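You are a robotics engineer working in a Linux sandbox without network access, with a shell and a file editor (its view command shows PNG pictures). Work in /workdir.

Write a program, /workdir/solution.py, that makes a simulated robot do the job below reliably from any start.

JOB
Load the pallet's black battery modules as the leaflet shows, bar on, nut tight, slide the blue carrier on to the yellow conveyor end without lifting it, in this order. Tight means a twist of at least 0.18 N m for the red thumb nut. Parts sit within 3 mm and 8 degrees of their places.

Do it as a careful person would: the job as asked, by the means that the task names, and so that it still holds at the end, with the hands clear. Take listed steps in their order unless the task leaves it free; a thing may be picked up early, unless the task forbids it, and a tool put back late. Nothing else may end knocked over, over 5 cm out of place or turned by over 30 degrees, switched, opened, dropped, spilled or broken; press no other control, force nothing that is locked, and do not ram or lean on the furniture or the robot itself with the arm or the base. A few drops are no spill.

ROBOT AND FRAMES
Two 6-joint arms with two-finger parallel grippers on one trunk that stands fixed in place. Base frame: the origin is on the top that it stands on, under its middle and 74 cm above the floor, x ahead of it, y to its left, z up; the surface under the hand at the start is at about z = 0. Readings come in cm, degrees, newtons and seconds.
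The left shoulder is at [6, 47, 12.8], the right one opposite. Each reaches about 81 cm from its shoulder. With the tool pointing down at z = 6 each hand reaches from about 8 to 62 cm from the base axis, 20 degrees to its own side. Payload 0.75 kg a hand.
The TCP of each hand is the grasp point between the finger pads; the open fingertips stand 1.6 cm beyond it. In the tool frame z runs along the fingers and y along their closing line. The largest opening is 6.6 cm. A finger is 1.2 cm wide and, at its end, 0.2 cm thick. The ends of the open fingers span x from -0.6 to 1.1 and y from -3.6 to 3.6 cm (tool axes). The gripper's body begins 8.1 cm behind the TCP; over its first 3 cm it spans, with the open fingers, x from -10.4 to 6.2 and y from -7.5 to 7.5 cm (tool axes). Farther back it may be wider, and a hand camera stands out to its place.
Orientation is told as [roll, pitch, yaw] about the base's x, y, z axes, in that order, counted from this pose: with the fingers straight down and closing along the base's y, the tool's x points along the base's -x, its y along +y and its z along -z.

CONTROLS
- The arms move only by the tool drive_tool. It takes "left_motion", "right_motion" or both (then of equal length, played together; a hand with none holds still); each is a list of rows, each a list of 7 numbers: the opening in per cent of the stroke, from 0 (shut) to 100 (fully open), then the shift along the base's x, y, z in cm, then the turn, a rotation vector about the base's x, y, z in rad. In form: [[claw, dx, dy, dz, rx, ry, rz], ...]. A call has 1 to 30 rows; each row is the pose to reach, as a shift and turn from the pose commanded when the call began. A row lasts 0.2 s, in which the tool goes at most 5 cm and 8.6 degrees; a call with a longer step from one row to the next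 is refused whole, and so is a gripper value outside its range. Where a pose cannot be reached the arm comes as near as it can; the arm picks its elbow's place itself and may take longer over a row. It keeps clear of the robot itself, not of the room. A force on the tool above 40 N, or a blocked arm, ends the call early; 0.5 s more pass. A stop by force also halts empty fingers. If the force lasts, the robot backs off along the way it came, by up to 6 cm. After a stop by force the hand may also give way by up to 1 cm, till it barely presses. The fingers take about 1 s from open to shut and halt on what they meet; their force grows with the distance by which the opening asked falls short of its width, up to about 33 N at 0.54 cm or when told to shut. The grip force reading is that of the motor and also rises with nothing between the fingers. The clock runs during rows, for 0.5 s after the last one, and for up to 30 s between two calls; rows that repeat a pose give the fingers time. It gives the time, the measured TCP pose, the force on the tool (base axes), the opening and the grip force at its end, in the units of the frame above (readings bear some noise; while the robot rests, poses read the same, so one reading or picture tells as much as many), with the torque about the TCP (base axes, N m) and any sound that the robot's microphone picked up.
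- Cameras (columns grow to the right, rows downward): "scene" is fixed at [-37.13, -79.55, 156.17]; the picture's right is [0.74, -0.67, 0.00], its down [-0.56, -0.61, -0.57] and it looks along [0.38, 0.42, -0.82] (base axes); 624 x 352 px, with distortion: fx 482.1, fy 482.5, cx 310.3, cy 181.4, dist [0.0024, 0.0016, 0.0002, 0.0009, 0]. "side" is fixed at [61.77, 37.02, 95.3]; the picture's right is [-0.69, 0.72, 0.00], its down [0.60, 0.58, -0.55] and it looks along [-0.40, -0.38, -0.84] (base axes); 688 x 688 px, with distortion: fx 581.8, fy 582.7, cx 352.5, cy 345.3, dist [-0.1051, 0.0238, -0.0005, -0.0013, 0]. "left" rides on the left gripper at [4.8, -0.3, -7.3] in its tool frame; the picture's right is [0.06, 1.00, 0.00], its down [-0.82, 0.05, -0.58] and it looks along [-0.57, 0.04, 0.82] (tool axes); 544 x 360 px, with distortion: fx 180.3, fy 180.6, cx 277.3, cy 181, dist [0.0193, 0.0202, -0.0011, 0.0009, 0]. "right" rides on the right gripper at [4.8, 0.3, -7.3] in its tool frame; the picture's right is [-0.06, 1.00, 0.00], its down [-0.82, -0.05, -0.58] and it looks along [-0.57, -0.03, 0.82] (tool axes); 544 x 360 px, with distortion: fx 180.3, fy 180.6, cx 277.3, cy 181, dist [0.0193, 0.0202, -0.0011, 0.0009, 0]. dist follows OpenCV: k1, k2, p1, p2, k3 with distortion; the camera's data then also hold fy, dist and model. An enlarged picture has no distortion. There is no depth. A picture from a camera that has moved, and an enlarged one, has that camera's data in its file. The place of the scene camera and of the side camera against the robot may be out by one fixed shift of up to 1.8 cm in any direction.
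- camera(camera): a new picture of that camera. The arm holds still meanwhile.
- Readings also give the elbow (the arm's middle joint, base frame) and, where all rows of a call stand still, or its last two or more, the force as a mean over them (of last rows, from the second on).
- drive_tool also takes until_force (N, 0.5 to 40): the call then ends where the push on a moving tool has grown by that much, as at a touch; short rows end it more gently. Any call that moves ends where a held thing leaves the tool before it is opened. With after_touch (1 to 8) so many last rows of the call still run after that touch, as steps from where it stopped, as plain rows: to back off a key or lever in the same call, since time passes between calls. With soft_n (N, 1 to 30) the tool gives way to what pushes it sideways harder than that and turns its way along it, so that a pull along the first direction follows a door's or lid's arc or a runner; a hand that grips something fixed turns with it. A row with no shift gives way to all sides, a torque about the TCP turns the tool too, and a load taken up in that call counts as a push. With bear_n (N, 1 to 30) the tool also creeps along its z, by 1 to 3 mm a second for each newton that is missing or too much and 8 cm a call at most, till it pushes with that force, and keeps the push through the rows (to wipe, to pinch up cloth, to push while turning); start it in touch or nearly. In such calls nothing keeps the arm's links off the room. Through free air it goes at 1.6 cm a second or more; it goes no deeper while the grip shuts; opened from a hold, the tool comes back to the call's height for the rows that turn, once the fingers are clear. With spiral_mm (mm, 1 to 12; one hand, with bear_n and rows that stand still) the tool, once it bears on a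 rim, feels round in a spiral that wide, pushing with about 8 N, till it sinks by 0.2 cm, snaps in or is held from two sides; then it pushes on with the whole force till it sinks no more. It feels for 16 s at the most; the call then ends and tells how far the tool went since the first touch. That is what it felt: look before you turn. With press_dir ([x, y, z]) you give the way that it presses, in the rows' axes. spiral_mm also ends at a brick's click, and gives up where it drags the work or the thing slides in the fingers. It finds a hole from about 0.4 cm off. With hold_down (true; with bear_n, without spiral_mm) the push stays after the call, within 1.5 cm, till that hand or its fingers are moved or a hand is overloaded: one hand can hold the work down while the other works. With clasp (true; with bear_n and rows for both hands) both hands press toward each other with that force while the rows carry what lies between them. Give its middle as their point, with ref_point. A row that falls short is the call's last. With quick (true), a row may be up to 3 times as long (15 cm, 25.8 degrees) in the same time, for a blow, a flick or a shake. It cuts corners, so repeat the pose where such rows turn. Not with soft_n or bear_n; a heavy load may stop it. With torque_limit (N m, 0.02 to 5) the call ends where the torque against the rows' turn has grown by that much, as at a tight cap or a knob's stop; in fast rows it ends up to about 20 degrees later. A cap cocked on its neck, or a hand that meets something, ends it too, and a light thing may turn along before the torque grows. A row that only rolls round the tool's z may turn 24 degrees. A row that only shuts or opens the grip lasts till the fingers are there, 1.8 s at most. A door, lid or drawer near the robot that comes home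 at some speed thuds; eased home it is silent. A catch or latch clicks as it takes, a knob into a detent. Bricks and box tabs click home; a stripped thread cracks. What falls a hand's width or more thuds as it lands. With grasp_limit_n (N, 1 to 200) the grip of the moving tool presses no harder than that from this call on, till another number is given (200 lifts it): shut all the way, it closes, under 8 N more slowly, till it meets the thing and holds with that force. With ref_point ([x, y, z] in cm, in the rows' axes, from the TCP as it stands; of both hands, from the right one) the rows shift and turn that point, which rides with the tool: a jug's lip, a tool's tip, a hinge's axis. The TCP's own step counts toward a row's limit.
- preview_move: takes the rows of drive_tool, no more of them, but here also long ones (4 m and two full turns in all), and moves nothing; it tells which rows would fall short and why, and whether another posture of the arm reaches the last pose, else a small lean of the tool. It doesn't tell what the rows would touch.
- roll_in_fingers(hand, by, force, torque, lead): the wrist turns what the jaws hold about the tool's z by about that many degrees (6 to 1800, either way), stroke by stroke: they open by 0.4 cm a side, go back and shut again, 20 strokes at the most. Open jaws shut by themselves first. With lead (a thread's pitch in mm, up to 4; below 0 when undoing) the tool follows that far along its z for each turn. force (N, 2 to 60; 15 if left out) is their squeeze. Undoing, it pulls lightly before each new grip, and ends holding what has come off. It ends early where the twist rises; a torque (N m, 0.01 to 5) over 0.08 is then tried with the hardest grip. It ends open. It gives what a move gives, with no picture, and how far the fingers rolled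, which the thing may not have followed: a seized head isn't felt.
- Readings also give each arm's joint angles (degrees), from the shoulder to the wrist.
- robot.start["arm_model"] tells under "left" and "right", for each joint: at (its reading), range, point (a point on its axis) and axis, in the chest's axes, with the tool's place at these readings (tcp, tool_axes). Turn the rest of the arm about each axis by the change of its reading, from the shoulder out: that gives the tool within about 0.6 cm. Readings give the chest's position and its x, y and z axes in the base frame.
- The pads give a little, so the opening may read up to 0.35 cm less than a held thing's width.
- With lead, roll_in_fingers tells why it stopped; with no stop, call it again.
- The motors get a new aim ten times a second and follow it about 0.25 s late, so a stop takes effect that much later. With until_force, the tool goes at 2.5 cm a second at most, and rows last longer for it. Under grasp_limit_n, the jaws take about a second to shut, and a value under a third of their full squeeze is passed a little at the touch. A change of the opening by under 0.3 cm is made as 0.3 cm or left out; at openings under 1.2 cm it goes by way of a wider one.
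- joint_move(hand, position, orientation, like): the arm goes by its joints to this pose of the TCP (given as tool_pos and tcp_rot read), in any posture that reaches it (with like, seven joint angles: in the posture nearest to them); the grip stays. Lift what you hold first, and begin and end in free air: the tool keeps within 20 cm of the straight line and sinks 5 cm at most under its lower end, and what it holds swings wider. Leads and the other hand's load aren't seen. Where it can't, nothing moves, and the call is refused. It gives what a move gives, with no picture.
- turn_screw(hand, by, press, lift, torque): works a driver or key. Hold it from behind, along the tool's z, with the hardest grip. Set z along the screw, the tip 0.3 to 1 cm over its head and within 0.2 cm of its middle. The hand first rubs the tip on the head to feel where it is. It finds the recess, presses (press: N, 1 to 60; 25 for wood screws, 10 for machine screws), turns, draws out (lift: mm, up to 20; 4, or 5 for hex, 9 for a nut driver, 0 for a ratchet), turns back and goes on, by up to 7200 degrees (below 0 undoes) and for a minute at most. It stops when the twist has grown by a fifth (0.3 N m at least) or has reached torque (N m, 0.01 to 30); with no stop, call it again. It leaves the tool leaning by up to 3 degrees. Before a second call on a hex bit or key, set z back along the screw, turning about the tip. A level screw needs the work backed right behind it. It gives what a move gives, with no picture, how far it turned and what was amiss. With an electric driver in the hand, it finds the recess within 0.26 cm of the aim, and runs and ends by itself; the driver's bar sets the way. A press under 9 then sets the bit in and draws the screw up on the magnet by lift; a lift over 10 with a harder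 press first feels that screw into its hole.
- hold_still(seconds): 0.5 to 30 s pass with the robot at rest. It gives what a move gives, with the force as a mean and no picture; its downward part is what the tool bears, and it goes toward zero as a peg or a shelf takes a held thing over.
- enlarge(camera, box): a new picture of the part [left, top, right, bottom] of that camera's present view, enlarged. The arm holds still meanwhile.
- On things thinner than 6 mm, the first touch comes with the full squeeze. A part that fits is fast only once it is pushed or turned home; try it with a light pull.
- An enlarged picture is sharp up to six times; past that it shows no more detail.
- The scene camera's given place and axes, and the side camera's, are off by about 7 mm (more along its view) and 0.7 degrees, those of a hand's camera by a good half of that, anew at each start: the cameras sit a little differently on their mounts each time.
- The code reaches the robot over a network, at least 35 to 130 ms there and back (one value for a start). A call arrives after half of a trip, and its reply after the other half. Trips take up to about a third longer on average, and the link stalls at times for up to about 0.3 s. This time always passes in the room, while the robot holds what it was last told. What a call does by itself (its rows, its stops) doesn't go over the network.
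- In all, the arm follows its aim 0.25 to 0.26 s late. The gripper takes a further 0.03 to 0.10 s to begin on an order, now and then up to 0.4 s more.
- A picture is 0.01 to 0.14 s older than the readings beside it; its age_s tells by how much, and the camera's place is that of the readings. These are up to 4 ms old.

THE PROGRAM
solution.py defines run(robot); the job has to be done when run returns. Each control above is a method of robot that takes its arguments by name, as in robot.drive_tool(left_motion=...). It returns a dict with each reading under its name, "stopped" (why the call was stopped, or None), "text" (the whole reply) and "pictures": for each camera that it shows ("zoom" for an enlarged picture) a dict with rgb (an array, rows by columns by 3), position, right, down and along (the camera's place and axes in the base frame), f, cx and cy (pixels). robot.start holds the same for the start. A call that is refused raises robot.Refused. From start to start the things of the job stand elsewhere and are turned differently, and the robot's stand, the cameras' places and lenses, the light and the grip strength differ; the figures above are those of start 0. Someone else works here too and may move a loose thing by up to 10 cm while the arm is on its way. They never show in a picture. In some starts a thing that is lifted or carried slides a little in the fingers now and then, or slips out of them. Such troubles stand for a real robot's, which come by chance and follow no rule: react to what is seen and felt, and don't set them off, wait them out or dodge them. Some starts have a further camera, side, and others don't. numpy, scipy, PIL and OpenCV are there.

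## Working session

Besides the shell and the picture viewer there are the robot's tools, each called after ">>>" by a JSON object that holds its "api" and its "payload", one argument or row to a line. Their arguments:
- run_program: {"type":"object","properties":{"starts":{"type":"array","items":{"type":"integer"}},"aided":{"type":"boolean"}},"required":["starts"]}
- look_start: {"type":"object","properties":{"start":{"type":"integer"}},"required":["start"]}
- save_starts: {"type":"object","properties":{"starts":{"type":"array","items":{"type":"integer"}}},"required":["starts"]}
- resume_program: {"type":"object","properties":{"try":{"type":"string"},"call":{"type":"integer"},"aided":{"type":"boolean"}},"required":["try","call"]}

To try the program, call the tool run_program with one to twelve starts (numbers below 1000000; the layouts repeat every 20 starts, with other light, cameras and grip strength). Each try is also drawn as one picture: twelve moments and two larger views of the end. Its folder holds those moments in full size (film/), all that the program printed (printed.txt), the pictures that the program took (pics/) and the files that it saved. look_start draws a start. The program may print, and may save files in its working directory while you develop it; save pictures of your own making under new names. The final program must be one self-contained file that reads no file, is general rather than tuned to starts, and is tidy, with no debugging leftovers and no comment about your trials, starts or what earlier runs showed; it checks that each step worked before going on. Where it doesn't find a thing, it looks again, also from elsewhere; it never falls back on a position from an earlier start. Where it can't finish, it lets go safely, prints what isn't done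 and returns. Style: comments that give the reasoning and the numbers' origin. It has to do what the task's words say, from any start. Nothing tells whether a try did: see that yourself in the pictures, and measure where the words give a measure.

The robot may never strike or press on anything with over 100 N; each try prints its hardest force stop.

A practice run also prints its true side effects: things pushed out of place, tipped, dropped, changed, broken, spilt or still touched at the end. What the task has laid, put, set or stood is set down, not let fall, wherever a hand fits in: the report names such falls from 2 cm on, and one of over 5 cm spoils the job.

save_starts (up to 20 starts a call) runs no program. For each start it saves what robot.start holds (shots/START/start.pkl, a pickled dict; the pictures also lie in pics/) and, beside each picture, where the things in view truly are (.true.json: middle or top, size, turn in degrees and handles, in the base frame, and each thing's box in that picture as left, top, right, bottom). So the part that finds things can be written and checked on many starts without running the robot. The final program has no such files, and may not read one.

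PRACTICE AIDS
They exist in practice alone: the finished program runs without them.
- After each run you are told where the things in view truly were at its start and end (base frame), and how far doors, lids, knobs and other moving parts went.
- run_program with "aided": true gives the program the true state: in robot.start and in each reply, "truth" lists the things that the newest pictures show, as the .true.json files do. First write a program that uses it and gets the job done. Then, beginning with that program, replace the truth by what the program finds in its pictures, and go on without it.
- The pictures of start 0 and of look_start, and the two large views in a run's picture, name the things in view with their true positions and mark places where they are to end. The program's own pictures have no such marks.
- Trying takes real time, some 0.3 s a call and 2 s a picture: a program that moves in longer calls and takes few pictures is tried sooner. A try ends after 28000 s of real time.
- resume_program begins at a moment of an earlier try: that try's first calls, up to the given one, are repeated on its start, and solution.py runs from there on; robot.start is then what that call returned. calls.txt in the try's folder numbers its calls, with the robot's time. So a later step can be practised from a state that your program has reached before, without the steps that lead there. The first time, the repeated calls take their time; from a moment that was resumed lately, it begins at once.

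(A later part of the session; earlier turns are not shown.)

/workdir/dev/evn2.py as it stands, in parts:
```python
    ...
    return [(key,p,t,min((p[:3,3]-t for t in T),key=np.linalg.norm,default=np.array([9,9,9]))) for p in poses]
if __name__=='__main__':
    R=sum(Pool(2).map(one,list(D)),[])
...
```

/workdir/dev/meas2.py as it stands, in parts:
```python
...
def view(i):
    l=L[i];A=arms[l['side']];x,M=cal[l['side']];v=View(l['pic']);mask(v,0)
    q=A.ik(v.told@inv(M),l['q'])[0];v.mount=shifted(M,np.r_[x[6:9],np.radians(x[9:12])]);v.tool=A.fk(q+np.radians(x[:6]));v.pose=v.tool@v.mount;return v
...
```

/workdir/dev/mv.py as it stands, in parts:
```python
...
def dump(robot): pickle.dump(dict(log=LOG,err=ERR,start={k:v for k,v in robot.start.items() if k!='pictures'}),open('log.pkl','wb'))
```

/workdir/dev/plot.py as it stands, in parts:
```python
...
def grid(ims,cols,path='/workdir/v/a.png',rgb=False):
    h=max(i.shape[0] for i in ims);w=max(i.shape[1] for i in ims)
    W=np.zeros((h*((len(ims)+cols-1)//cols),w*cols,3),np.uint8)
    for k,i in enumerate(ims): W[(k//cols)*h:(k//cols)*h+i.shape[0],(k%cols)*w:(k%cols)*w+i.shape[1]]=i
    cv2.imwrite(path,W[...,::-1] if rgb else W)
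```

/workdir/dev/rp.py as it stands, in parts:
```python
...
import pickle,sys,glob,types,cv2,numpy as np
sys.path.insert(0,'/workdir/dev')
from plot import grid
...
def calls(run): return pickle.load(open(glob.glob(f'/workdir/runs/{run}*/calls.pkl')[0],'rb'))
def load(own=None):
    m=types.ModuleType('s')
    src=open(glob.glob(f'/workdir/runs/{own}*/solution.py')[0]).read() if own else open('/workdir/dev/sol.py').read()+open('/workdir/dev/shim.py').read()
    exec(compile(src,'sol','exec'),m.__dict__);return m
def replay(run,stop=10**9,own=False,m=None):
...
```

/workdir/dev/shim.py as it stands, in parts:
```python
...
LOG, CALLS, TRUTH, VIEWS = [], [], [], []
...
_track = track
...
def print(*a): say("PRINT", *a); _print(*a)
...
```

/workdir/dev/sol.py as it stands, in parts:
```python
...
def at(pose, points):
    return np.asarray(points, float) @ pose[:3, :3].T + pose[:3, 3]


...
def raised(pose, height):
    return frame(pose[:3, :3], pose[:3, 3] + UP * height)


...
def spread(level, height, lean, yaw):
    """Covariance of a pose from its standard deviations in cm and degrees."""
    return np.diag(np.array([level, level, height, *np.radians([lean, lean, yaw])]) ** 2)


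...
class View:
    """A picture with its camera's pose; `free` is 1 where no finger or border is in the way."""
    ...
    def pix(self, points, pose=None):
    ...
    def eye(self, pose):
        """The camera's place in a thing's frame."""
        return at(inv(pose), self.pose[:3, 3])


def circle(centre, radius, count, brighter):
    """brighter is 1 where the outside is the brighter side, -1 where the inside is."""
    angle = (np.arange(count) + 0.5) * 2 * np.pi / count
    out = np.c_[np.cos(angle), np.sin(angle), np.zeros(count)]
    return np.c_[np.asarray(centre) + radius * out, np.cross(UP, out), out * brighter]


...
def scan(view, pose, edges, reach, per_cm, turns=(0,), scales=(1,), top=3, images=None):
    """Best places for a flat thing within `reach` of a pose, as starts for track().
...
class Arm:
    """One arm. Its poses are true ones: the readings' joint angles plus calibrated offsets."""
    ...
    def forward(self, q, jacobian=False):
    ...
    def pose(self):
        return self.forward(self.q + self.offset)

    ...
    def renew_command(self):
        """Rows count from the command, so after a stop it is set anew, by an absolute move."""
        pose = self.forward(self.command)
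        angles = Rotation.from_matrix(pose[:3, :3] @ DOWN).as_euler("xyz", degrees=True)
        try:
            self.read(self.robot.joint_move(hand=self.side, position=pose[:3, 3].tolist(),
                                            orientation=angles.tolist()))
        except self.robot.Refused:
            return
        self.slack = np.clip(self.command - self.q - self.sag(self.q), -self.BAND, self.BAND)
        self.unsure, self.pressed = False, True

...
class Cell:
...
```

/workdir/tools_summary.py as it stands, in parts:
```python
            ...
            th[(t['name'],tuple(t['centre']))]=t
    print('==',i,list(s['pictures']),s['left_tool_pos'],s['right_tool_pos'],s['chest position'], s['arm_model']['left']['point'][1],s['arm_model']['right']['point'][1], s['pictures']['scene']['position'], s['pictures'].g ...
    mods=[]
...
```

```bash
cd /workdir && grep -n "slipped" runs/014_start57/log.txt | head -3; awk '/^\[/{n=substr($0,2,3)+0} n>=28 && n<=125' runs/014_start57/log.txt | cut -c1-190
```

```text
96:[ 76] PRINT The module: it slipped out of the fingers.
187:[140] PRINT The module: it slipped out of the fingers.
[ 28] move l t=41 to [24.7   3.49 23.  ] h-66.8 t28.0 err [-0.02 -0.01 -0.11] 0.5deg F[ 2.1 -4.7  1.2] w6.61
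[ 29] sight_carrier 449/0.70 108/0.17 106/0.17 100/0.16 [ 32.96 -14.95   7.21] h1.6 t0.3
[ 30] move l t=43 to [34.04 -4.47 23.  ] h-41.8 t19.9 err [-0.09  0.03 -0.27] 0.4deg F[-4.7  6.8 -3.2] w6.61
[ 31] sight_carrier 518/0.92 129/0.22 119/0.21 140/0.25 [ 32.6  -15.12   7.25] h0.9 t0.3
[ 32] move l t=46 to [26.15  0.24 22.  ] h-76.7 t0.0 err [ 0.1  -0.07 -0.57] 0.8deg F[ 4.8 -7.4  2.4] w6.61
[ 33] sight_carrier 472/0.80 148/0.24 140/0.23 115/0.19 [ 32.72 -14.84   6.98] h0.9 t0.5
[ 33] PRINT Calibrated on 10 pictures, with a misfit of 1.4 sigma.
[ 33] get_ready [ 32.65 -14.85   7.05] h0.8 t0.0| err [ 0.15  0.35 -0.05] trueyaw 0 tilt 0
   [ 0.73 -0.58 -0.07 -2.76  0.93  1.32] [ 0.15  0.23 -0.56] [-0.09 -0.49 -0.43]
   [ 1.12  0.05  0.06 -0.8  -2.07 -1.53] [ 0.51  0.39 -0.87] [-0.09 -0.18 -0.14]
[ 34] move l t=49 to [32.21 28.67 32.  ] h-35.0 t15.0 err [-0.26 -0.02 -0.08] 0.2deg F[ 2.7 -2.3  1.9] w6.61
[ 36] move l t=52 to [38.   47.02 32.  ] h-0.0 t15.0 err [ 0.14 -0.07 -0.25] 0.6deg F[-3.4 -0.4 -2.7] w6.61
[ 38] move l t=55 to [16.94 16.95 32.  ] h-70.0 t15.0 err [ 0.13 -0.37 -0.26] 0.3deg F[-0.7 -0.6  0.2] w6.61
[ 40] move l t=58 to [21.71 13.08 29.48] h-9.2 t0.0 err [ 0.03 -0.17 -0.32] 0.5deg F[-1.5  3.2 -3.4] w6.61
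[ 41] note module 27/0.38 29/0.40 24/0.33 28/0.39 28/0.39 24/0.33 32/0.64 22/0.44
        [24.78 22.63 12.45] h22.0 t0.0| err [-0.22  0.63 -0.15] trueyaw 22 tilt 0
        [22.34  9.18 12.35] h-12.0 t0.0| err [-0.06  0.48 -0.25] trueyaw -13 tilt 0
        [23.48 16.   12.37] h-45.0 t0.0| err [-0.12  0.5  -0.23] trueyaw -46 tilt 0
        [25.69 29.26 12.62] h-26.0 t0.0| err [-0.41  0.56  0.02] trueyaw -27 tilt 0
        [15.71 24.03 12.41] h-4.0 t0.0| err [-0.29  0.43 -0.19] trueyaw -5 tilt 0
        [14.81 17.33 12.41] h-26.0 t0.0| err [-0.19  0.43 -0.19] trueyaw -27 tilt 0
[ 42] move l t=60 to [16.78 13.88 29.48] h-9.2 t0.0 err [0.03 0.15 0.22] 0.4deg F[ 1.4 -4.8  3.1] w6.61
[ 43] note module 25/0.35 28/0.39 30/0.42 25/0.35 27/0.38 32/0.44 27/0.38 32/0.44
        [15.74 24.13 12.4 ] h-4.0 t0.0| err [-0.26  0.53 -0.2 ] trueyaw -5 tilt 0
        [13.78 10.58 12.31] h-36.0 t0.0| err [-0.12  0.48 -0.29] trueyaw -37 tilt 0
        [14.85 17.43 12.31] h-26.0 t0.0| err [-0.15  0.53 -0.29] trueyaw -27 tilt 0
        [22.37  9.28 12.36] h-13.0 t0.0| err [-0.03  0.58 -0.24] trueyaw -13 tilt 0
        [23.48 16.08 12.43] h-45.0 t0.0| err [-0.12  0.58 -0.17] trueyaw -46 tilt 0
        [16.84 30.71 12.6 ] h3.0 t0.0| err [-0.46  0.51  0.  ] trueyaw 4 tilt 0
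[ 44] move l t=63 to [22.56  9.05 16.06] h-49.0 t0.0 err [ 0.07  0.05 -0.26] 0.6deg F[ 0.7 -0.7  1.5] w5.51
[ 45] note module 25/0.35 34/0.47 29/0.40 25/0.54 13/0.30 22/0.31 27/0.38 29/0.40
        [23.48 15.91 12.54] h-45.0 t0.0| err [-0.12  0.41 -0.06] trueyaw -46 tilt 0
        [22.36  9.13 12.52] h-12.0 t0.0| err [-0.04  0.43 -0.08] trueyaw -13 tilt 0
[ 46] move l t=65 to [22.56  8.9  11.52] h-48.0 t0.0 err [ 0.05 -0.04 -0.03] 0.3deg F[ 0.2 -0.3  2.6] w5.51
[ 47] grip l 3.7 -> 4.45 f24.6
[ 48] move l t=69 to [15.3  -3.2  16.42] h-35.8 t0.2 err [ 0.08  0.01 -0.1 ] 0.3deg F[-2.2  7.9 -3.9] w4.45
[ 49] see_held module 63/1.00 63/1.00 28/0.39 52/0.81 47/0.73 [15.23 -2.91 17.47] h0.2 t0.6 inhand [ 0.24  0.16 -1.12] d[-0.12  0.18 -0.09] [-0.3 -0.3 -0. ] | err [-0.03  0.5  -0.13] trueyaw
[ 50] move l t=71 to [15.09 -3.28  8.98] h-35.8 t0.6 err [-0.18 -0.   -0.29] 0.5deg F[ 0.7 -1.2  0.6] w4.45
[ 51] move l t=72 to [15.09 -3.28  7.13] h-35.8 t0.6 err [ 0.09 -0.05  0.21] 0.4deg F[ 0.  -0.8  8.8] w4.45
[ 52] move l t=73 to [15.18 -3.33  7.33] h-35.5 t0.5 err [-0.   -0.01 -0.01] 0.1deg F[ 0.7 -1.6 11.1] w4.45
[ 53] grip l 5.5 -> 5.47 f0.1
[ 54] move l t=77 to [15.2  -3.34 11.34] h-35.5 t0.4 err [-0.04  0.15 -0.56] 0.7deg F[-1.   0.4 -2.1] w5.47
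[ 55] move l t=81 to [25.   41.02 27.  ] h-0.0 t0.0 err [-0.08  0.07  0.03] 0.5deg F[ 0.3 -0.4 -2.1] w5.47
[ 56] move r t=85 to [15.3  -2.84 12.15] h42.3 t0.0 err [ 0.07 -0.23 -0.41] 0.6deg F[0.  1.1 2.9] w5.51
[ 57] note module 72/1.00 72/1.00 12/0.63 9/0.50 10/0.67 7/0.50 11/0.32 29/0.40
        [14.87 -3.45  8.67] h-1.0 t0.0| err [-0.03  0.15  0.07] trueyaw -1 tilt 0
[ 58] move r t=87 to [15.1  -3.26  7.67] h41.0 t0.0 err [0.12 0.04 0.16] 0.3deg F[0.9 1.  1.7] w5.51
[ 59] grip r 3.7 -> 4.52 f19.6
[ 60] move r t=92 to [ 37.14 -24.44  26.05] h42.7 t0.2 err [ 0.04  0.28 -0.19] 0.4deg F[-4.  -2.5 -4.9] w4.45
[ 61] see_held module 64/0.97 63/0.95 25/0.35 64/0.97 63/0.95 [ 36.92 -24.36  26.75] h7.8 t0.3 inhand [ 0.31 -0.02 -0.88] d[-0.11 -0.07 -0.03] [ 0.  -0.1 -7. ] | err [0.31 0.42 0.05] trueyaw
[ 62] move r t=94 to [ 37.03 -24.49  16.27] h35.7 t0.3 err [-0.   -0.09 -0.26] 0.3deg F[0.7 0.9 0.9] w4.45
[ 63] see_held module 64/1.00 64/1.00 27/0.39 64/1.00 64/1.00 [ 36.77 -24.77  16.9 ] h1.0 t0.4 inhand [ 0.32 -0.02 -0.88] d[ 0.01 -0.    0.  ] [0.1 0.1 0. ] | err [0.35 0.41 0.1 ] trueyaw 0 
[ 63] see_carrier 336/0.97 336/0.97 44/0.13 [ 32.68 -14.84   7.06] h0.9 t0.1| err [ 0.18  0.36 -0.04] trueyaw 0 tilt 0
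[ 64] move r t=95 to [ 37.09 -24.47  15.37] h35.7 t0.5 err [ 0.13 -0.01 -0.01] 0.4deg F[-0.3  0.2  0.9] w4.45
[ 65] move r t=97 to [ 37.09 -24.47  12.85] h35.7 t0.5 err [0.04 0.06 0.32] 0.3deg F[ 1.1  1.6 13.9] w4.45
[ 66] see_held module 66/1.00 66/1.00 26/0.36 66/1.00 66/1.00 [ 36.84 -24.58  14.06] h0.6 t0.2 inhand [ 0.31 -0.02 -0.88] d[-0.01  0.01 -0.  ] [-0.1  0.1  0. ] | err [0.35 0.44 0.06] trueyaw
[ 67] move r t=98 to [ 37.08 -24.38  13.18] h35.5 t0.5 err [ 0.05 -0.02 -0.01] 0.1deg F[-0.8 -1.1 10.3] w4.45
[ 68] grip r 5.5 -> 5.47 f0.0
[ 69] move r t=101 to [ 37.16 -24.39  16.95] h35.4 t0.4 err [-0.07 -0.03 -0.26] 0.4deg F[-0.4  0.1 -2.5] w5.47
[ 70] move r t=104 to [ 25.   -40.98  27.  ] h-0.0 t0.0 err [-0.06  0.08  0.06] 0.3deg F[2.5 0.9 1.3] w5.47
[ 71] move l t=107 to [23.56 15.62 16.24] h-75.0 t0.0 err [-0.09  0.07 -0.26] 0.6deg F[-0.5 -0.4  1.8] w5.47
[ 72] note module 31/0.49 30/0.47 28/0.39 29/0.40 24/0.33 23/0.32 19/0.26 24/0.38
        [23.52 15.79 12.53] h-44.0 t0.0| err [-0.08  0.29 -0.07] trueyaw -46 tilt 0
        [14.86 17.07 12.45] h-26.0 t0.0| err [-0.14  0.17 -0.15] trueyaw -27 tilt 0
        [24.81 22.4  12.56] h24.0 t0.0| err [-0.19  0.4  -0.04] trueyaw 22 tilt 0
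[ 73] move l t=109 to [23.6  15.5  11.53] h-74.0 t0.0 err [ 0.2   0.01 -0.06] 0.3deg F[ 0.7 -0.6  2. ] w5.47
[ 74] move l t=110 to [23.6  15.5  11.53] h-74.0 t0.0 err [-0.02 -0.03  0.17] 0.5deg F[ 2.1 -3.7 -0.4] w5.47
[ 75] grip l 3.7 -> 4.48 f20.7
[ 76] STOPPED drive_tool stopped in row 5 (left hand): the held thing left the tool; the commanded pose is now the measured one
[ 76] PRINT The module: it slipped out of the fingers.
[ 77] grip l 5.5 -> 5.47 f0.1
[ 78] move l t=116 to [22.4  12.36 19.99] h-66.7 t0.5 err [ 0.01  0.06 -0.27] 0.2deg F[-0.1 -0.7 -3.1] w6.57
[ 79] renew_command l unsure False slack [ 0.06 -0.59 -0.45  0.05  0.2   0.1 ]
[ 80] move l t=120 to [22.56 12.35 29.48] h-0.0 t0.0 err [ 0.12 -0.03 -0.34] 0.5deg F[-2.4  4.2 -3.9] w6.57
[ 81] note module 59/0.82 46/0.64 27/0.38 29/0.40 24/0.33 28/0.39 26/0.42 22/0.35
        [25.67 29.26 12.62] h-26.0 t0.0| err [-0.43  0.56  0.02] trueyaw -27 tilt 0
        [24.74 22.64 12.45] h22.0 t0.0| err [-0.26  0.64 -0.15] trueyaw 22 tilt 0
        [15.68 24.06 12.39] h-4.0 t0.0| err [-0.32  0.46 -0.21] trueyaw -5 tilt 0
        [23.32 15.9  12.37] h-39.0 t0.0| err [-0.18  0.6  -0.23] trueyaw -41 tilt 0
[ 82] move l t=124 to [23.4  15.61 16.07] h-75.0 t0.0 err [ 0.01  0.15 -0.4 ] 0.5deg F[-0.2 -1.2  2.1] w5.47
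[ 83] note module 27/0.43 17/0.27 35/0.49 32/0.44 29/0.40 25/0.35 24/0.33 21/0.29
        [23.41 15.67 12.54] h-39.0 t0.0| err [-0.09  0.37 -0.06] trueyaw -41 tilt 0
        [14.87 17.08 12.47] h-26.0 t0.0| err [-0.13  0.18 -0.13] trueyaw -27 tilt 0
        [24.83 22.4  12.58] h24.0 t0.0| err [-0.17  0.4  -0.02] trueyaw 22 tilt 0
[ 84] move l t=126 to [23.48 15.38 11.54] h-75.0 t0.0 err [ 0.16 -0.1  -0.07] 0.4deg F[ 0.5 -0.7  1.5] w5.47
[ 85] grip l 3.7 -> 4.48 f19.9
[ 86] move l t=131 to [15.44 -3.15 16.38] h-35.8 t0.3 err [ 0.    0.11 -0.24] 0.5deg F[-0.8  4.2 -3. ] w4.48
[ 87] see_held module 63/1.00 63/1.00 29/0.40 29/0.40 63/1.00 63/1.00 [15.17 -2.67 17.29] h-1.1 t0.7 inhand [ 0.4   0.18 -1.14] d[-0.05  0.3  -0.07] [-0.4 -0.1  1. ] | err [-0.02  0.48 -0.11
[ 88] move l t=132 to [15.22 -3.37  8.96] h-34.7 t0.2 err [ 0.09 -0.1  -0.21] 0.2deg F[-0.4 -1.1  0. ] w4.48
[ 89] move l t=134 to [15.22 -3.37  7.11] h-34.7 t0.2 err [ 0.07 -0.09  0.19] 0.4deg F[ 0.5 -2.   7.3] w4.48
[ 90] move l t=135 to [15.29 -3.46  7.3 ] h-34.7 t0.3 err [-0.   -0.01 -0.01] 0.0deg F[ 0.7 -0.1  9. ] w4.48
[ 91] grip l 5.5 -> 5.47 f0.1
[ 92] move l t=138 to [15.3  -3.47 11.31] h-34.8 t0.5 err [-0.04  0.05 -0.63] 0.8deg F[-0.3  0.1 -3.1] w5.47
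[ 93] move l t=143 to [25.   41.02 27.  ] h-0.0 t0.0 err [-0.21 -0.15  0.09] 0.5deg F[ 0.3 -1.6 -3. ] w5.47
[ 94] move r t=147 to [15.06 -2.78 12.14] h90.1 t0.0 err [ 0.15  0.13 -0.34] 0.8deg F[1.2 1.3 2.2] w5.47
[ 95] note module 72/1.00 72/1.00 15/0.30 14/0.64 12/0.55 12/0.80 9/0.60 21/0.70
        [14.85 -3.52  8.65] h-0.0 t0.0| err [-0.05  0.08  0.05] trueyaw -1 tilt 0
[ 96] move r t=149 to [14.85 -3.22  7.65] h90.0 t0.0 err [ 0.13 -0.01 -0.07] 0.3deg F[0.7 1.6 2.6] w5.47
[ 97] grip r 3.7 -> 4.52 f21.9
[ 98] move r t=154 to [ 36.86 -17.78  25.82] h90.7 t0.3 err [ 0.19  0.26 -0.44] 0.5deg F[-4.2 -3.9 -5.3] w4.52
[ 99] see_held module 66/1.00 66/1.00 13/0.24 66/1.00 66/1.00 [ 37.   -17.79  26.56] h0.9 t0.6 inhand [ 0.23 -0.03 -1.18] d[-0.07 -0.16 -0.12] [-0.   0.2  0. ] | err [0.2  0.37 0.06] trueyaw
[100] move r t=156 to [ 36.7  -17.85  15.97] h90.7 t0.1 err [ 0.31  0.11 -0.18] 0.4deg F[0.4 0.5 0.3] w4.52
[101] see_held module 63/1.00 63/1.00 18/0.32 63/1.00 63/1.00 [ 36.91 -18.04  16.91] h1.2 t0.4 inhand [ 0.23 -0.03 -1.18] d[ 0.01 -0.    0.01] [ 0.2  0.1 -0. ] | err [0.22 0.34 0.11] trueyaw
[101] see_carrier 269/0.91 270/0.92 [ 32.6  -14.77   7.01] h0.9 t0.1| err [ 0.1   0.33 -0.09] trueyaw 0 tilt 0
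[102] move r t=157 to [ 36.61 -17.77  15.03] h90.7 t0.2 err [ 0.14 -0.   -0.08] 0.4deg F[ 3.2  3.1 -0.2] w4.52
[103] move r t=158 to [ 36.61 -17.77  15.03] h90.7 t0.2 err [ 0.01  0.07 -0.22] 0.3deg F[ 4.2  3.4 -0.1] w4.52
[104] move r t=160 to [ 36.61 -17.77  12.51] h90.7 t0.2 err [0.03 0.09 0.37] 0.3deg F[ 1.   0.2 12.5] w4.52
[105] see_held module 66/1.00 66/1.00 21/0.29 66/1.00 66/1.00 [ 36.59 -17.94  14.07] h0.7 t0.1 inhand [ 0.21 -0.03 -1.18] d[-0.02  0.01 -0.  ] [-0.2 -0.   0. ] | err [0.19 0.35 0.07] trueyaw
[106] move r t=161 to [ 36.56 -17.73  12.89] h90.5 t0.1 err [0.09 0.07 0.01] 0.3deg F[-3.8 -2.2  9. ] w4.52
[107] grip r 5.5 -> 5.51 f0.0
[108] move r t=164 to [ 36.76 -17.71  16.41] h90.8 t0.8 err [ 0.22  0.09 -0.52] 0.7deg F[ 0.4 -0.1 -3.9] w5.51
[109] move r t=167 to [13.77 10.57 15.98] h36.0 t12.0 err [ 1.55 -1.33  3.45] 3.7deg F[ 0.3 -4.1 -0.3] w5.51
[110] note module 37/0.93 37/0.93 22/0.31 18/0.25 24/0.33 21/0.78 18/0.67 24/0.33
        [13.6  10.27 12.67] h-37.0 t0.0| err [-0.3   0.17  0.07] trueyaw -37 tilt 0
[111] move r t=170 to [13.58 10.26 11.7 ] h35.0 t12.0 err [-0.16 -1.65  2.43] 3.4deg F[ 1.1  6.4 19.2] w5.55
[111] PRINT The module: something is in the hand's way.
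[112] grip r 5.5 -> 5.55 f0.7
[113] move r t=175 to [ 25.   -40.98  27.  ] h-0.0 t0.0 err [ 1.37 -1.34  2.31] 4.3deg F[ 0.8  0.2 -4. ] w5.51
[114] move l t=178 to [13.57  8.59 29.48] h-0.0 t0.0 err [ 0.04 -0.17 -0.23] 0.6deg F[-0.7  5.3 -4. ] w6.57
[115] note module 28/0.39 31/0.43 26/0.36 43/0.60 38/0.53 26/0.36 24/0.33 32/0.44
        [15.63 24.12 12.53] h-4.0 t0.0| err [-0.37  0.52 -0.07] trueyaw -5 tilt 0
        [14.79 17.53 12.36] h-26.0 t0.0| err [-0.21  0.63 -0.24] trueyaw -27 tilt 0
        [13.93 10.76 12.25] h-36.0 t0.0| err [-0.07  0.56 -0.35] trueyaw -37 tilt 0
[116] move l t=181 to [25.   41.02 27.  ] h-0.0 t0.0 err [-0.12 -0.08 -0.04] 0.2deg F[ 2.7 -0.8  1.7] w6.57
[117] move r t=185 to [13.92 10.74 15.91] h42.0 t12.0 err [ 1.59 -2.88  4.64] 5.6deg F[-1.5 -3.3 -0.2] w5.51
[118] note module 35/1.00 34/0.97 24/0.33 20/0.28 29/0.40 23/0.32 23/0.32 25/0.41
        [13.79 10.29 12.66] h-36.0 t0.0| err [-0.21  0.09  0.06] trueyaw -37 tilt 0
[119] move r t=187 to [13.78 10.27 11.69] h42.0 t12.0 err [-0.11 -1.97  2.5 ] 1.8deg F[-0.7  5.7 15.3] w5.51
[119] PRINT The module: something is in the hand's way.
[120] grip r 5.5 -> 5.51 f0.0
[121] move r t=193 to [ 25.   -40.98  27.  ] h-0.0 t0.0 err [ 1.44 -2.65  3.49] 7.0deg F[ 1.   0.1 -2.5] w5.51
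[122] move l t=196 to [13.81  8.28 29.48] h-0.0 t0.0 err [ 0.09 -0.08 -0.36] 0.4deg F[-0.8  5.4 -3.4] w6.57
[123] note module 29/0.40 25/0.35 29/0.40 25/0.35 39/0.54 32/0.44 27/0.38 31/0.43
        [15.6  24.12 12.55] h-4.0 t0.0| err [-0.4   0.52 -0.05] trueyaw -5 tilt 0
        [14.76 17.54 12.37] h-26.0 t0.0| err [-0.24  0.64 -0.23] trueyaw -27 tilt 0
        [13.9  10.8  12.25] h-37.0 t0.0| err [-0.1   0.6  -0.35] trueyaw -37 tilt 0
[124] move l t=199 to [25.   41.02 27.  ] h-0.0 t0.0 err [-0.18  0.05  0.01] 0.3deg F[ 2.3 -1.4  2.7] w6.57
[125] move r t=202 to [13.88 10.79 15.92] h41.0 t12.0 err [ 2.37 -5.97  8.09] 7.2deg F[-0.7 -3.  -1.6] w5.51
```

View /workdir/runs/014_start57/film.png

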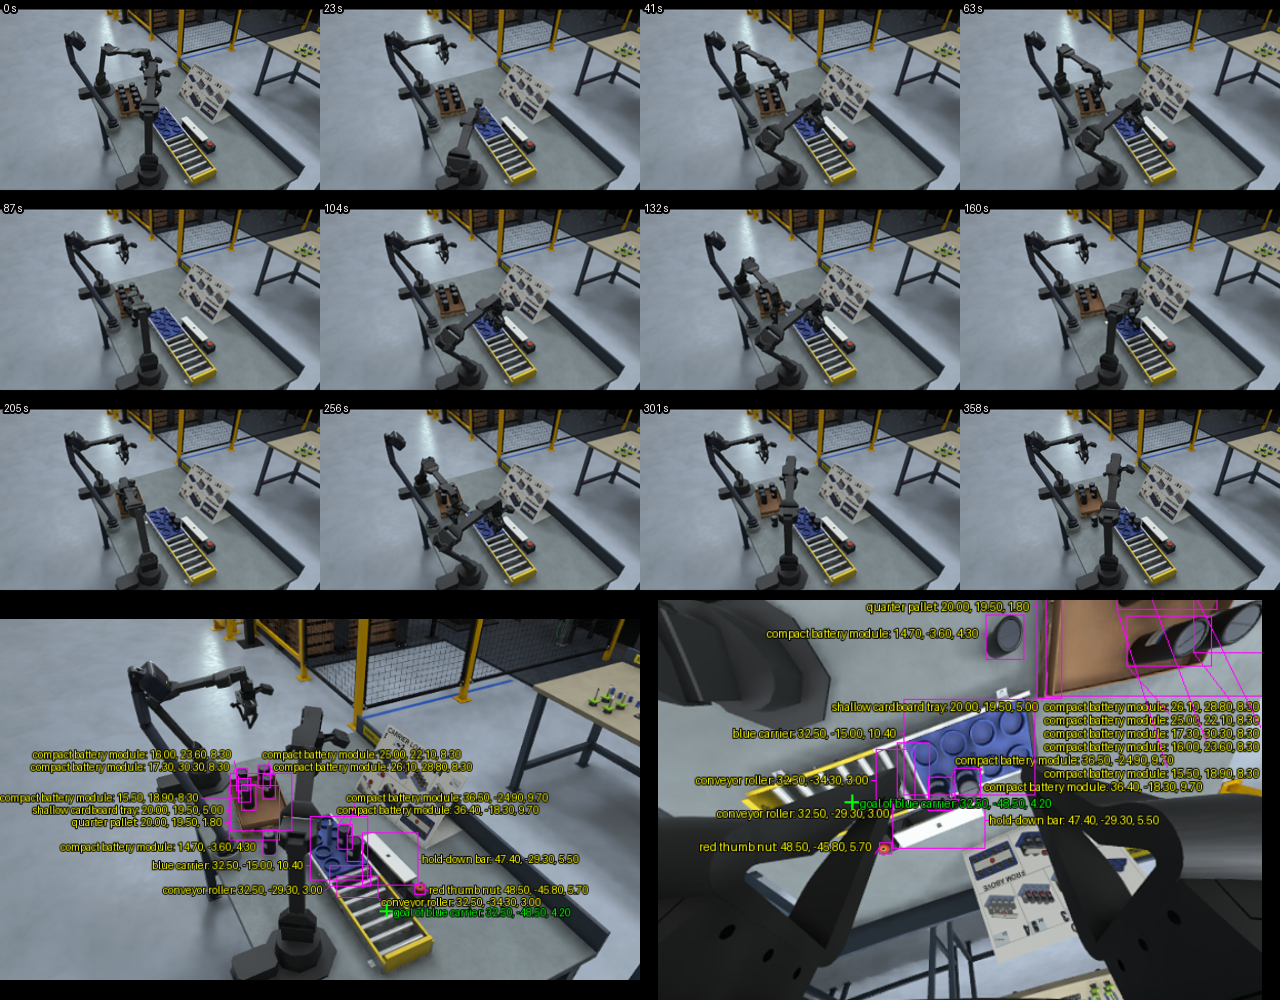

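```bash
cd /workdir && python3 - <<'EOF'
import sys; sys.path.insert(0,'dev')
from rp import *
s,C=calls('014_start57')
for n in (108,109,111,113): print(n,C[n-1][0],len(C[n-1][1].get('right_motion',[])),C[n-1][2]['text'][:700].split('left_tool_pos')[0],C[n-1][2]['right_joint angles'],C[n-1][2]['right_elbow'],'\n')
s,C=calls('014_start46')
for n in (196,198,200): print(n,C[n-1][0],C[n-1][2]['text'][:700].split('left_tool_pos')[0],C[n-1][2]['right_joint angles'],'\n')
import re,collections
cnt=collections.Counter()
for f in glob.glob('runs/01[34]*/calls.pkl'):
    s,C=pickle.load(open(f,'rb'))
    for name,k,r in C:
        if isinstance(r,dict) and name in('drive_tool','joint_move'):
            t=r['text'].split('\nt:')[0]
            cnt[re.sub(r'[-\d.]+','#',t)[:330]]+=1
for k,v in cnt.most_common(): print(v,repr(k))
EOF
```

```text
108 drive_tool 4 t: 163.5
 [42.7, 14.8, 0.0, 83.6, 0.0, 84.8, -45.7] [15.79, -37.92, 40.29] 

109 drive_tool 18 t: 166.9
 [82.1, 50.9, 0.0, 15.4, -7.2, 108.6, 42.7] [9.71, -20.19, 27.1] 

111 drive_tool 8 t: 169.5
 [84.4, 35.4, 0.0, 55.0, -8.2, 80.7, 52.0] [8.21, -24.91, 33.8] 

113 drive_tool 18 t: 174.9
 [12.5, -25.8, 0.0, 102.4, 0.1, 107.2, 11.1] [-1.49, -48.69, 42.4] 

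196 drive_tool t: 285.0
 [66.9, 43.6, 0.0, 29.8, 4.3, 96.3, -24.7] 

198 drive_tool t: 287.5
 [68.1, 54.7, 0.0, 15.0, 2.6, 108.9, -20.8] 

200 drive_tool t: 290.0
 [62.6, 54.7, 0.0, 13.0, 7.2, 112.2, -30.1] 

2833 't: #\nleft_tool_pos: [#, #, #]\nleft_tcp_rot: [#, #, #]\nleft_ft_force: [#, #, #]\nleft_torque: [#, #, #]\nleft_grip_width: #\nleft_finger_force: #\nleft_joint angles: [#, #, #, #, #, #, #]\nleft_elbow: [#, #, #]\nright_tool_pos: [#, #, #]\nright_tcp_rot: [#, #, #]\nright_ft_force: [#, #, #]\nright_torque: [#, #, #]\nright_grip_width: #\nrigh'
574 't: #\nleft_tool_pos: [#, #, #]\nleft_tcp_rot: [#, #, #]\nleft_ft_force: [#, #, #]\nleft_mean force: [#, #, #]\nleft_torque: [#, #, #]\nleft_grip_width: #\nleft_finger_force: #\nleft_joint angles: [#, #, #, #, #, #, #]\nleft_elbow: [#, #, #]\nright_tool_pos: [#, #, #]\nright_tcp_rot: [#, #, #]\nright_ft_force: [#, #, #]\nright_mean force: [#,'
```

```bash
cd /workdir && python3 - <<'EOF'
import sys; sys.path.insert(0,'dev')
from rp import *
s,C=calls('014_start57')
print(C[108][2]['text'][-700:]); print(C[108][2].keys())
import re,collections
cnt=collections.Counter()
for f in glob.glob('runs/01[34]*/calls.pkl'):
    s,C=pickle.load(open(f,'rb'))
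    for name,k,r in C:
        if isinstance(r,dict) and name in('drive_tool','joint_move'):
            for l in r['text'].split('\n'):
                if not re.match(r'(left_|right_|t:|chest|truth)',l): cnt[re.sub(r'[-\d.]+','#',l)[:330]]+=1
for k,v in cnt.most_common(): print(v,repr(k))
# commanded joint angles for the failing moves
for run,ns in (('014_start57',(109,)),('014_start46',(196,198))):
    m=load(run); m.print=lambda *a:None
    D=m.Arm.drive
    def drive(s,commands):
        D(s,commands)
        if len(m.CALLS) in ns:
            for c in commands: print(np.degrees(c).round(1), s.forward(c)[:3,3].round(1))
            print('got',np.degrees(s.q).round(1), s.forward(s.q)[:3,3].round(1)); print(np.degrees(s.limits).T)
    m.Arm.drive=drive
    replay(run,m=m,stop=max(ns)+1)
EOF
```

```text
: 5.47
left_finger_force: 0.0
left_joint angles: [17.1, -29.8, 0.0, 109.5, 2.8, 99.1, 16.2]
left_elbow: [-3.3, 49.92, 41.79]
right_tool_pos: [16.03, 8.39, 19.4]
right_tcp_rot: [-1.2, -8.4, 36.9]
right_ft_force: [0.3, -4.1, -0.3]
right_torque: [0.05, 0.01, 0.04]
right_grip_width: 5.51
right_finger_force: 0.2
right_joint angles: [82.1, 50.9, 0.0, 15.4, -7.2, 108.6, 42.7]
right_elbow: [9.71, -20.19, 27.1]
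right hand out of reach, approached as far as the arm can: row 13 (row 13: the arm is stretched; short by 0.4 cm and 0.0 degrees)
right joints allow a turn about the tool's z of: [130.0, -210.0]
chest position: [-0.0, 0.02, 12.79]
chest axes: [[1.0, 0.0, 0.0], [0.0, 1.0, 0.0], [0.0, 0.0, 1.0]]
dict_keys(['stopped', 'text', 't', 'left_tool_pos', 'left_tcp_rot', 'left_ft_force', 'left_torque', 'left_grip_width', 'left_finger_force', 'left_joint angles', 'left_elbow', 'right_tool_pos', 'right_tcp_rot', 'right_ft_force', 'right_torque', 'right_grip_width', 'right_finger_force', 'right_joint angles', 'right_elbow', 'right hand out of reach, approached as far as the arm can', "right joints allow a turn about the tool's z of", 'chest position', 'chest axes', 'truth', 'pictures'])
1723 "right joints allow a turn about the tool's z of: [#, #]"
1643 "left joints allow a turn about the tool's z of: [#, #]"
45 'right hand out of reach, approached as far as the arm can: row # (row #: joint # at its end (# is at the shoulder); short by # cm and # degrees)'
19 'stops so far: #, the hardest at # N'
6 'stopped in row # (right hand): the torque grew by the amount asked; the commanded pose is now the measured one'
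4 'stopped in row # (left hand): the held thing left the tool; the commanded pose is now the measured one'
3 'right hand out of reach, approached as far as the arm can: row # (row #: the arm is stretched; short by # cm and # degrees)'
2 'heard: thud'
2 'stopped in row # (right hand): the force on the tool passed its limit at # N (the readings are from after the stop); the commanded pose is now the measured one'
2 'stopped in row # (right hand): the held thing left the tool; the commanded pose is now the measured one'
1 'stopped in row # (left hand): the torque grew by the amount asked; the commanded pose is now the measured one'
[ 42.8  11.6  81.9   0.2  86.7 -45.6] [ 36.6 -18.6  19.2]
[ 42.8  11.3  78.4   0.3  90.5 -45.7] [ 36.5 -18.6  21.2]
[ 42.8  11.2  76.6   0.3  92.5 -45.7] [ 36.5 -18.7  22.3]
[ 45.2  11.4  77.4   0.5  91.4 -40.4] [ 35.3 -17.3  21.6]
[ 49.8  13.9  76.1   0.8  90.3 -30.3] [ 33.5 -14.   20.5]
[ 54.5  14.8  74.9   0.5  89.3 -20.2] [ 31.3 -11.2  20.5]
[ 59.1  16.3  72.8   0.1  88.6 -10.1] [29.1 -8.4 20.4]
[63.5 18.4 69.7 -0.6 88.3 -0.2] [26.8 -5.6 20.4]
[67.9 21.2 65.5 -1.6 89.1  9.6] [24.5 -2.9 20.4]
[72.  24.8 59.9 -2.8 90.1 19.2] [22.3 -0.1 20.4]
[75.9 29.5 52.4 -4.3 92.3 28.3] [20.1  2.7 20.4]
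[79.5 35.7 41.8 -5.9 96.2 36.9] [17.8  5.6 20.4]
[ 82.8  47.1  21.   -7.7 105.4  44.2] [15.6  8.3 20.4]
[ 84.4  53.   13.3  -8.8 109.5  47.4] [14.4  8.9 18.4]
[ 84.3  53.4  13.3  -8.5 108.2  47.6] [14.4  9.4 18.1]
[ 84.2  46.6  25.   -8.2 100.3  49. ] [14.6  9.6 19. ]
[84.2 44.9 30.2 -8.1 96.8 49.6] [14.6  9.6 18. ]
[84.2 44.9 30.2 -8.1 96.8 49.6] [14.6  9.6 18. ]
got [ 82.1  50.1  16.9  -7.1 107.8  42.8] [16.   8.4 19.4]
[[-175. -104.   14. -175. -105. -175.]
 [ 175.   70.  178.  175.  126.  175.]]
[ 35.3  32.6  66.5   8.7  70.4 -51.5] [ 48.9 -13.2  10.7]
[ 35.3  31.3  62.4   8.4  75.7 -50.6] [ 48.7 -13.3  14. ]
[ 35.3  30.7  57.1   8.2  81.5 -49.6] [ 48.6 -13.4  17.2]
[ 35.3  33.1  50.3   8.1  88.  -48.6] [ 48.6 -13.4  18.6]
[ 35.3  33.7  46.1   8.   91.5 -48.1] [ 48.6 -13.4  20.2]
[ 37.3  30.7  48.7   7.8  90.2 -46.7] [ 46.9 -12.4  21.6]
[ 41.3  29.4  50.9   7.4  88.9 -44. ] [44.3 -9.9 21.6]
[ 45.4  28.9  51.8   6.9  88.1 -41.1] [41.7 -7.4 21.6]
[ 49.5  30.9  50.6   6.4  87.9 -38.1] [39.3 -4.6 20.4]
[ 53.5  32.   49.    5.9  88.6 -35.1] [36.6 -2.2 20.2]
[ 57.5  33.7  46.1   5.4  89.5 -32.1] [33.9  0.3 20.2]
[ 61.4  36.3  41.4   4.9  91.2 -29.1] [31.2  2.7 20.2]
[ 65.1  40.4  34.1   4.4  94.2 -26.2] [28.5  5.2 20.3]
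[ 67.   43.3  28.7   4.2  96.6 -24.8] [27.2  6.4 20.3]
[ 67.   43.3  28.7   4.2  96.6 -24.8] [27.2  6.4 20.3]
got [ 66.9  43.4  30.2   4.2  96.1 -24.8] [27.1  6.3 19.4]
[[-175. -104.   14. -175. -105. -175.]
 [ 175.   70.  178.  175.  126.  175.]]
[ 67.3  52.6  11.6   3.8 107.  -23.2] [27.   6.6 19.6]
[ 67.9  55.   11.6   3.  109.7 -21.5] [26.5  6.  17.1]
[ 68.2  55.7  11.7   2.6 110.5 -20.7] [26.2  5.9 16.4]
[ 68.2  55.7  11.7   2.6 110.5 -20.7] [26.2  5.9 16.4]
got [ 68.1  54.7  15.    2.5 108.9 -20.8] [26.3  5.8 15.8]
[[-175. -104.   14. -175. -105. -175.]
 [ 175.   70.  178.  175.  126.  175.]]
```

```bash
cd /workdir && cat > dev/studs.py <<'EOF'
import sys; sys.path.insert(0,'/workdir/dev')
from rp import *
from multiprocessing import Pool
def one(run):
    out=[]
    m=load(run); m.print=lambda *a:None
    N=m.Cell.see_stud
    def f(s,view,*a):
        n=len(m.CALLS); rep=m.CALLS[-1][2]; c=s.carrier
        r=N(s,view,*a)
        out.append(dict(key=(run,n),pic=list(rep['pictures'].values())[0],pose=view.pose,free=view.free.astype(np.uint8),carrier=c,after=s.carrier,ok=r))
        return r
    m.Cell.see_stud=f
    replay(run,m=m); return out
if __name__=='__main__':
    R=sum(Pool(2).map(one,sys.argv[1:]),[]); pickle.dump(R,open('/workdir/dev/studs.pkl','wb')); print(len(R))
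EOF
time python3 dev/studs.py 014_start40 014_start42 014_start44 014_start45 014_start46 014_start48 014_start50 013_start34 2>&1 | tail -3
cat > dev/evs.py <<'EOF'
import sys; sys.path.insert(0,'/workdir/dev')
from rp import *
m=load(); R=pickle.load(open('/workdir/dev/studs.pkl','rb')); ims=[]
UP=m.UP
for d in R:
    v=m.View(d['pic'],d['pose']); v.free=d['free'].astype(np.float32)
    both=np.vstack([m.circle(UP*0,m.STUD_FLAT,32,1),m.circle(UP*(m.STUD_FLAT-m.STUD_R),m.STUD_R,32,1)])
    E=m.circle(UP*0,m.STUD_FLAT,48,1); images=[v.grey,-v.grey]
    starts=m.scan(v,m.raised(d['carrier'],m.STUD_TOP),both,0.7,45,top=5,images=images)
    fits=[m._track(v,s,m.spread(0.1,0.02,0.1,0.1),E,widths=(4,3,2),images=images) for s in starts]
    rad=[]
    for r in np.arange(.25,.34,.01):
        f=m._track(v,fits[0].pose,m.spread(0.1,0.01,0.1,0.1),m.circle(UP*0,r,48,1),widths=(2,1.5),images=images); rad.append(f.count)
    print(d['key'],round(v.focus[0]/np.linalg.norm(v.eye(starts[0]))),[f.count for f in fits],rad,(fits[0].pose[:2,3]-d['carrier'][:2,3]).round(2))
    if len(ims)<40 and not (d['key'][0].endswith('48') and 262<d['key'][1]<330):
        c=v.pix(fits[0].pose[None,:3,3])[0]; k=3
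        im=cv2.warpAffine((255*(v.rgb/255)**.8).astype(np.uint8),np.array([[k,0,90-k*c[0]],[0,k,90-k*c[1]]]),(180,180),flags=cv2.INTER_CUBIC)
        for p in v.pix(m.at(fits[0].pose,both[::2,:3])): cv2.circle(im,tuple(int(x) for x in ((p-c)*k+90)*16),12,(255,0,0),-1,cv2.LINE_AA,4)
        cv2.putText(im,f"{d['key'][0][-2:]} {d['key'][1]}",(3,14),0,.5,(255,255,0),1); ims.append(im)
grid(ims,7,rgb=True)
EOF
python3 dev/evs.py
```

```text
32
('014_start40', 228) 35 [39, 18, 21, 21, 9] [15, 17, 19, 22, 27, 48, 48, 32, 21, 16] [-0.04 -0.11]
('014_start40', 245) 44 [43, 23, 26, 23, 27] [19, 23, 20, 26, 41, 45, 29, 19, 28, 26] [0.02 0.09]
('014_start42', 271) 37 [30, 24, 20, 21, 24] [15, 16, 18, 20, 24, 42, 48, 37, 26, 21] [-0.05 -0.06]
('014_start42', 273) 30 [30, 20, 19, 18, 22] [17, 18, 19, 22, 26, 47, 48, 48, 20, 20] [-0.04 -0.1 ]
('014_start42', 279) 38 [30, 20, 24, 26, 21] [15, 17, 19, 21, 25, 43, 48, 38, 28, 21] [0.02 0.23]
('014_start42', 281) 29 [34, 27, 22, 18, 16] [17, 19, 21, 22, 28, 48, 48, 36, 22, 18] [0.01 0.24]
('014_start42', 300) 43 [39, 18, 23, 19] [18, 19, 24, 25, 36, 39, 35, 21, 22, 18] [0.03 0.03]
('014_start44', 260) 34 [40, 26, 23, 23, 10] [16, 18, 20, 25, 31, 48, 48, 30, 27, 26] [0.   0.06]
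('014_start44', 277) 43 [44, 28, 30, 33, 24] [16, 18, 21, 28, 34, 45, 44, 23, 31, 25] [0.04 0.07]
('014_start45', 259) 35 [34, 17, 23, 15, 16] [17, 17, 19, 21, 29, 48, 48, 32, 22, 18] [-0.04 -0.11]
('014_start45', 277) 45 [47, 24, 22, 18, 11] [16, 18, 20, 23, 40, 45, 27, 30, 31, 21] [0.03 0.12]
('014_start46', 197) 36 [31, 21, 15, 9, 15] [16, 18, 19, 22, 27, 48, 48, 32, 23, 17] [ 0.14 -0.02]
('014_start46', 199) 37 [32, 33, 22, 12, 7] [5, 21, 20, 23, 27, 48, 48, 33, 23, 18] [ 0.14 -0.07]
('014_start48', 256) 35 [27, 22, 21, 21, 7] [17, 17, 18, 21, 23, 32, 48, 43, 21, 17] [0.1  0.01]
('014_start48', 258) 28 [29, 30, 19, 33, 19] [17, 19, 19, 22, 25, 45, 48, 40, 32, 24] [ 0.1  -0.04]
('014_start48', 260) 40 [26, 23, 8, 15, 7] [15, 17, 19, 21, 23, 34, 48, 43, 29, 25] [0.08 0.02]
('014_start48', 276) 36 [27, 19, 19, 20, 14] [16, 16, 19, 21, 25, 30, 48, 41, 29, 18] [ 0.08 -0.01]
('014_start48', 278) 28 [29, 29, 18, 31, 12] [16, 17, 19, 22, 24, 48, 48, 39, 32, 24] [ 0.07 -0.04]
('014_start48', 280) 40 [26, 23, 8, 8, 15] [14, 17, 18, 20, 24, 32, 48, 43, 30, 25] [0.1  0.02]
('014_start48', 298) 36 [28, 17, 18, 21, 11] [16, 18, 18, 20, 24, 32, 48, 39, 20, 17] [0.08 0.03]
('014_start48', 300) 27 [35, 28, 22, 17, 13] [16, 17, 18, 24, 28, 48, 48, 39, 32, 30] [ 0.09 -0.01]
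('014_start48', 302) 40 [27, 22, 26, 12, 15] [16, 17, 19, 21, 24, 36, 48, 41, 29, 21] [0.06 0.07]
('014_start48', 317) 35 [27, 20, 19, 14, 15] [16, 17, 19, 21, 25, 33, 48, 42, 30, 19] [ 0.08 -0.  ]
('014_start48', 319) 27 [29, 26, 25, 19, 10] [18, 18, 19, 22, 25, 48, 48, 39, 32, 25] [ 0.06 -0.03]
('014_start48', 321) 40 [28, 18, 24, 11, 15] [15, 15, 17, 21, 22, 34, 48, 43, 29, 24] [0.07 0.02]
('014_start48', 336) 37 [28, 22, 14, 17, 14] [16, 17, 18, 20, 24, 33, 48, 45, 25, 17] [0.07 0.01]
('014_start48', 338) 27 [30, 27, 26, 24, 19] [17, 19, 21, 21, 26, 48, 48, 39, 26, 25] [ 0.08 -0.02]
('014_start48', 356) 44 [37, 17, 20, 20, 7] [18, 20, 22, 28, 36, 36, 27, 20, 18, 19] [-0.06  0.08]
('014_start48', 365) 45 [48, 18, 21, 9, 14] [14, 17, 19, 28, 48, 48, 26, 21, 25, 11] [0.01 0.05]
('014_start50', 215) 37 [31, 18, 18, 14, 12] [15, 16, 19, 21, 25, 48, 48, 32, 26, 18] [-0.02 -0.11]
('014_start50', 249) 47 [48, 28, 25, 21, 20] [24, 23, 20, 26, 48, 48, 28, 20, 24, 13] [-0.06 -0.05]
('013_start34', 259) 36 [30, 22, 19, 9, 20] [15, 19, 20, 22, 27, 48, 48, 37, 24, 20] [-0.08 -0.1 ]
real	1m17.537s
user	2m20.744s
sys	0m4.091s
```

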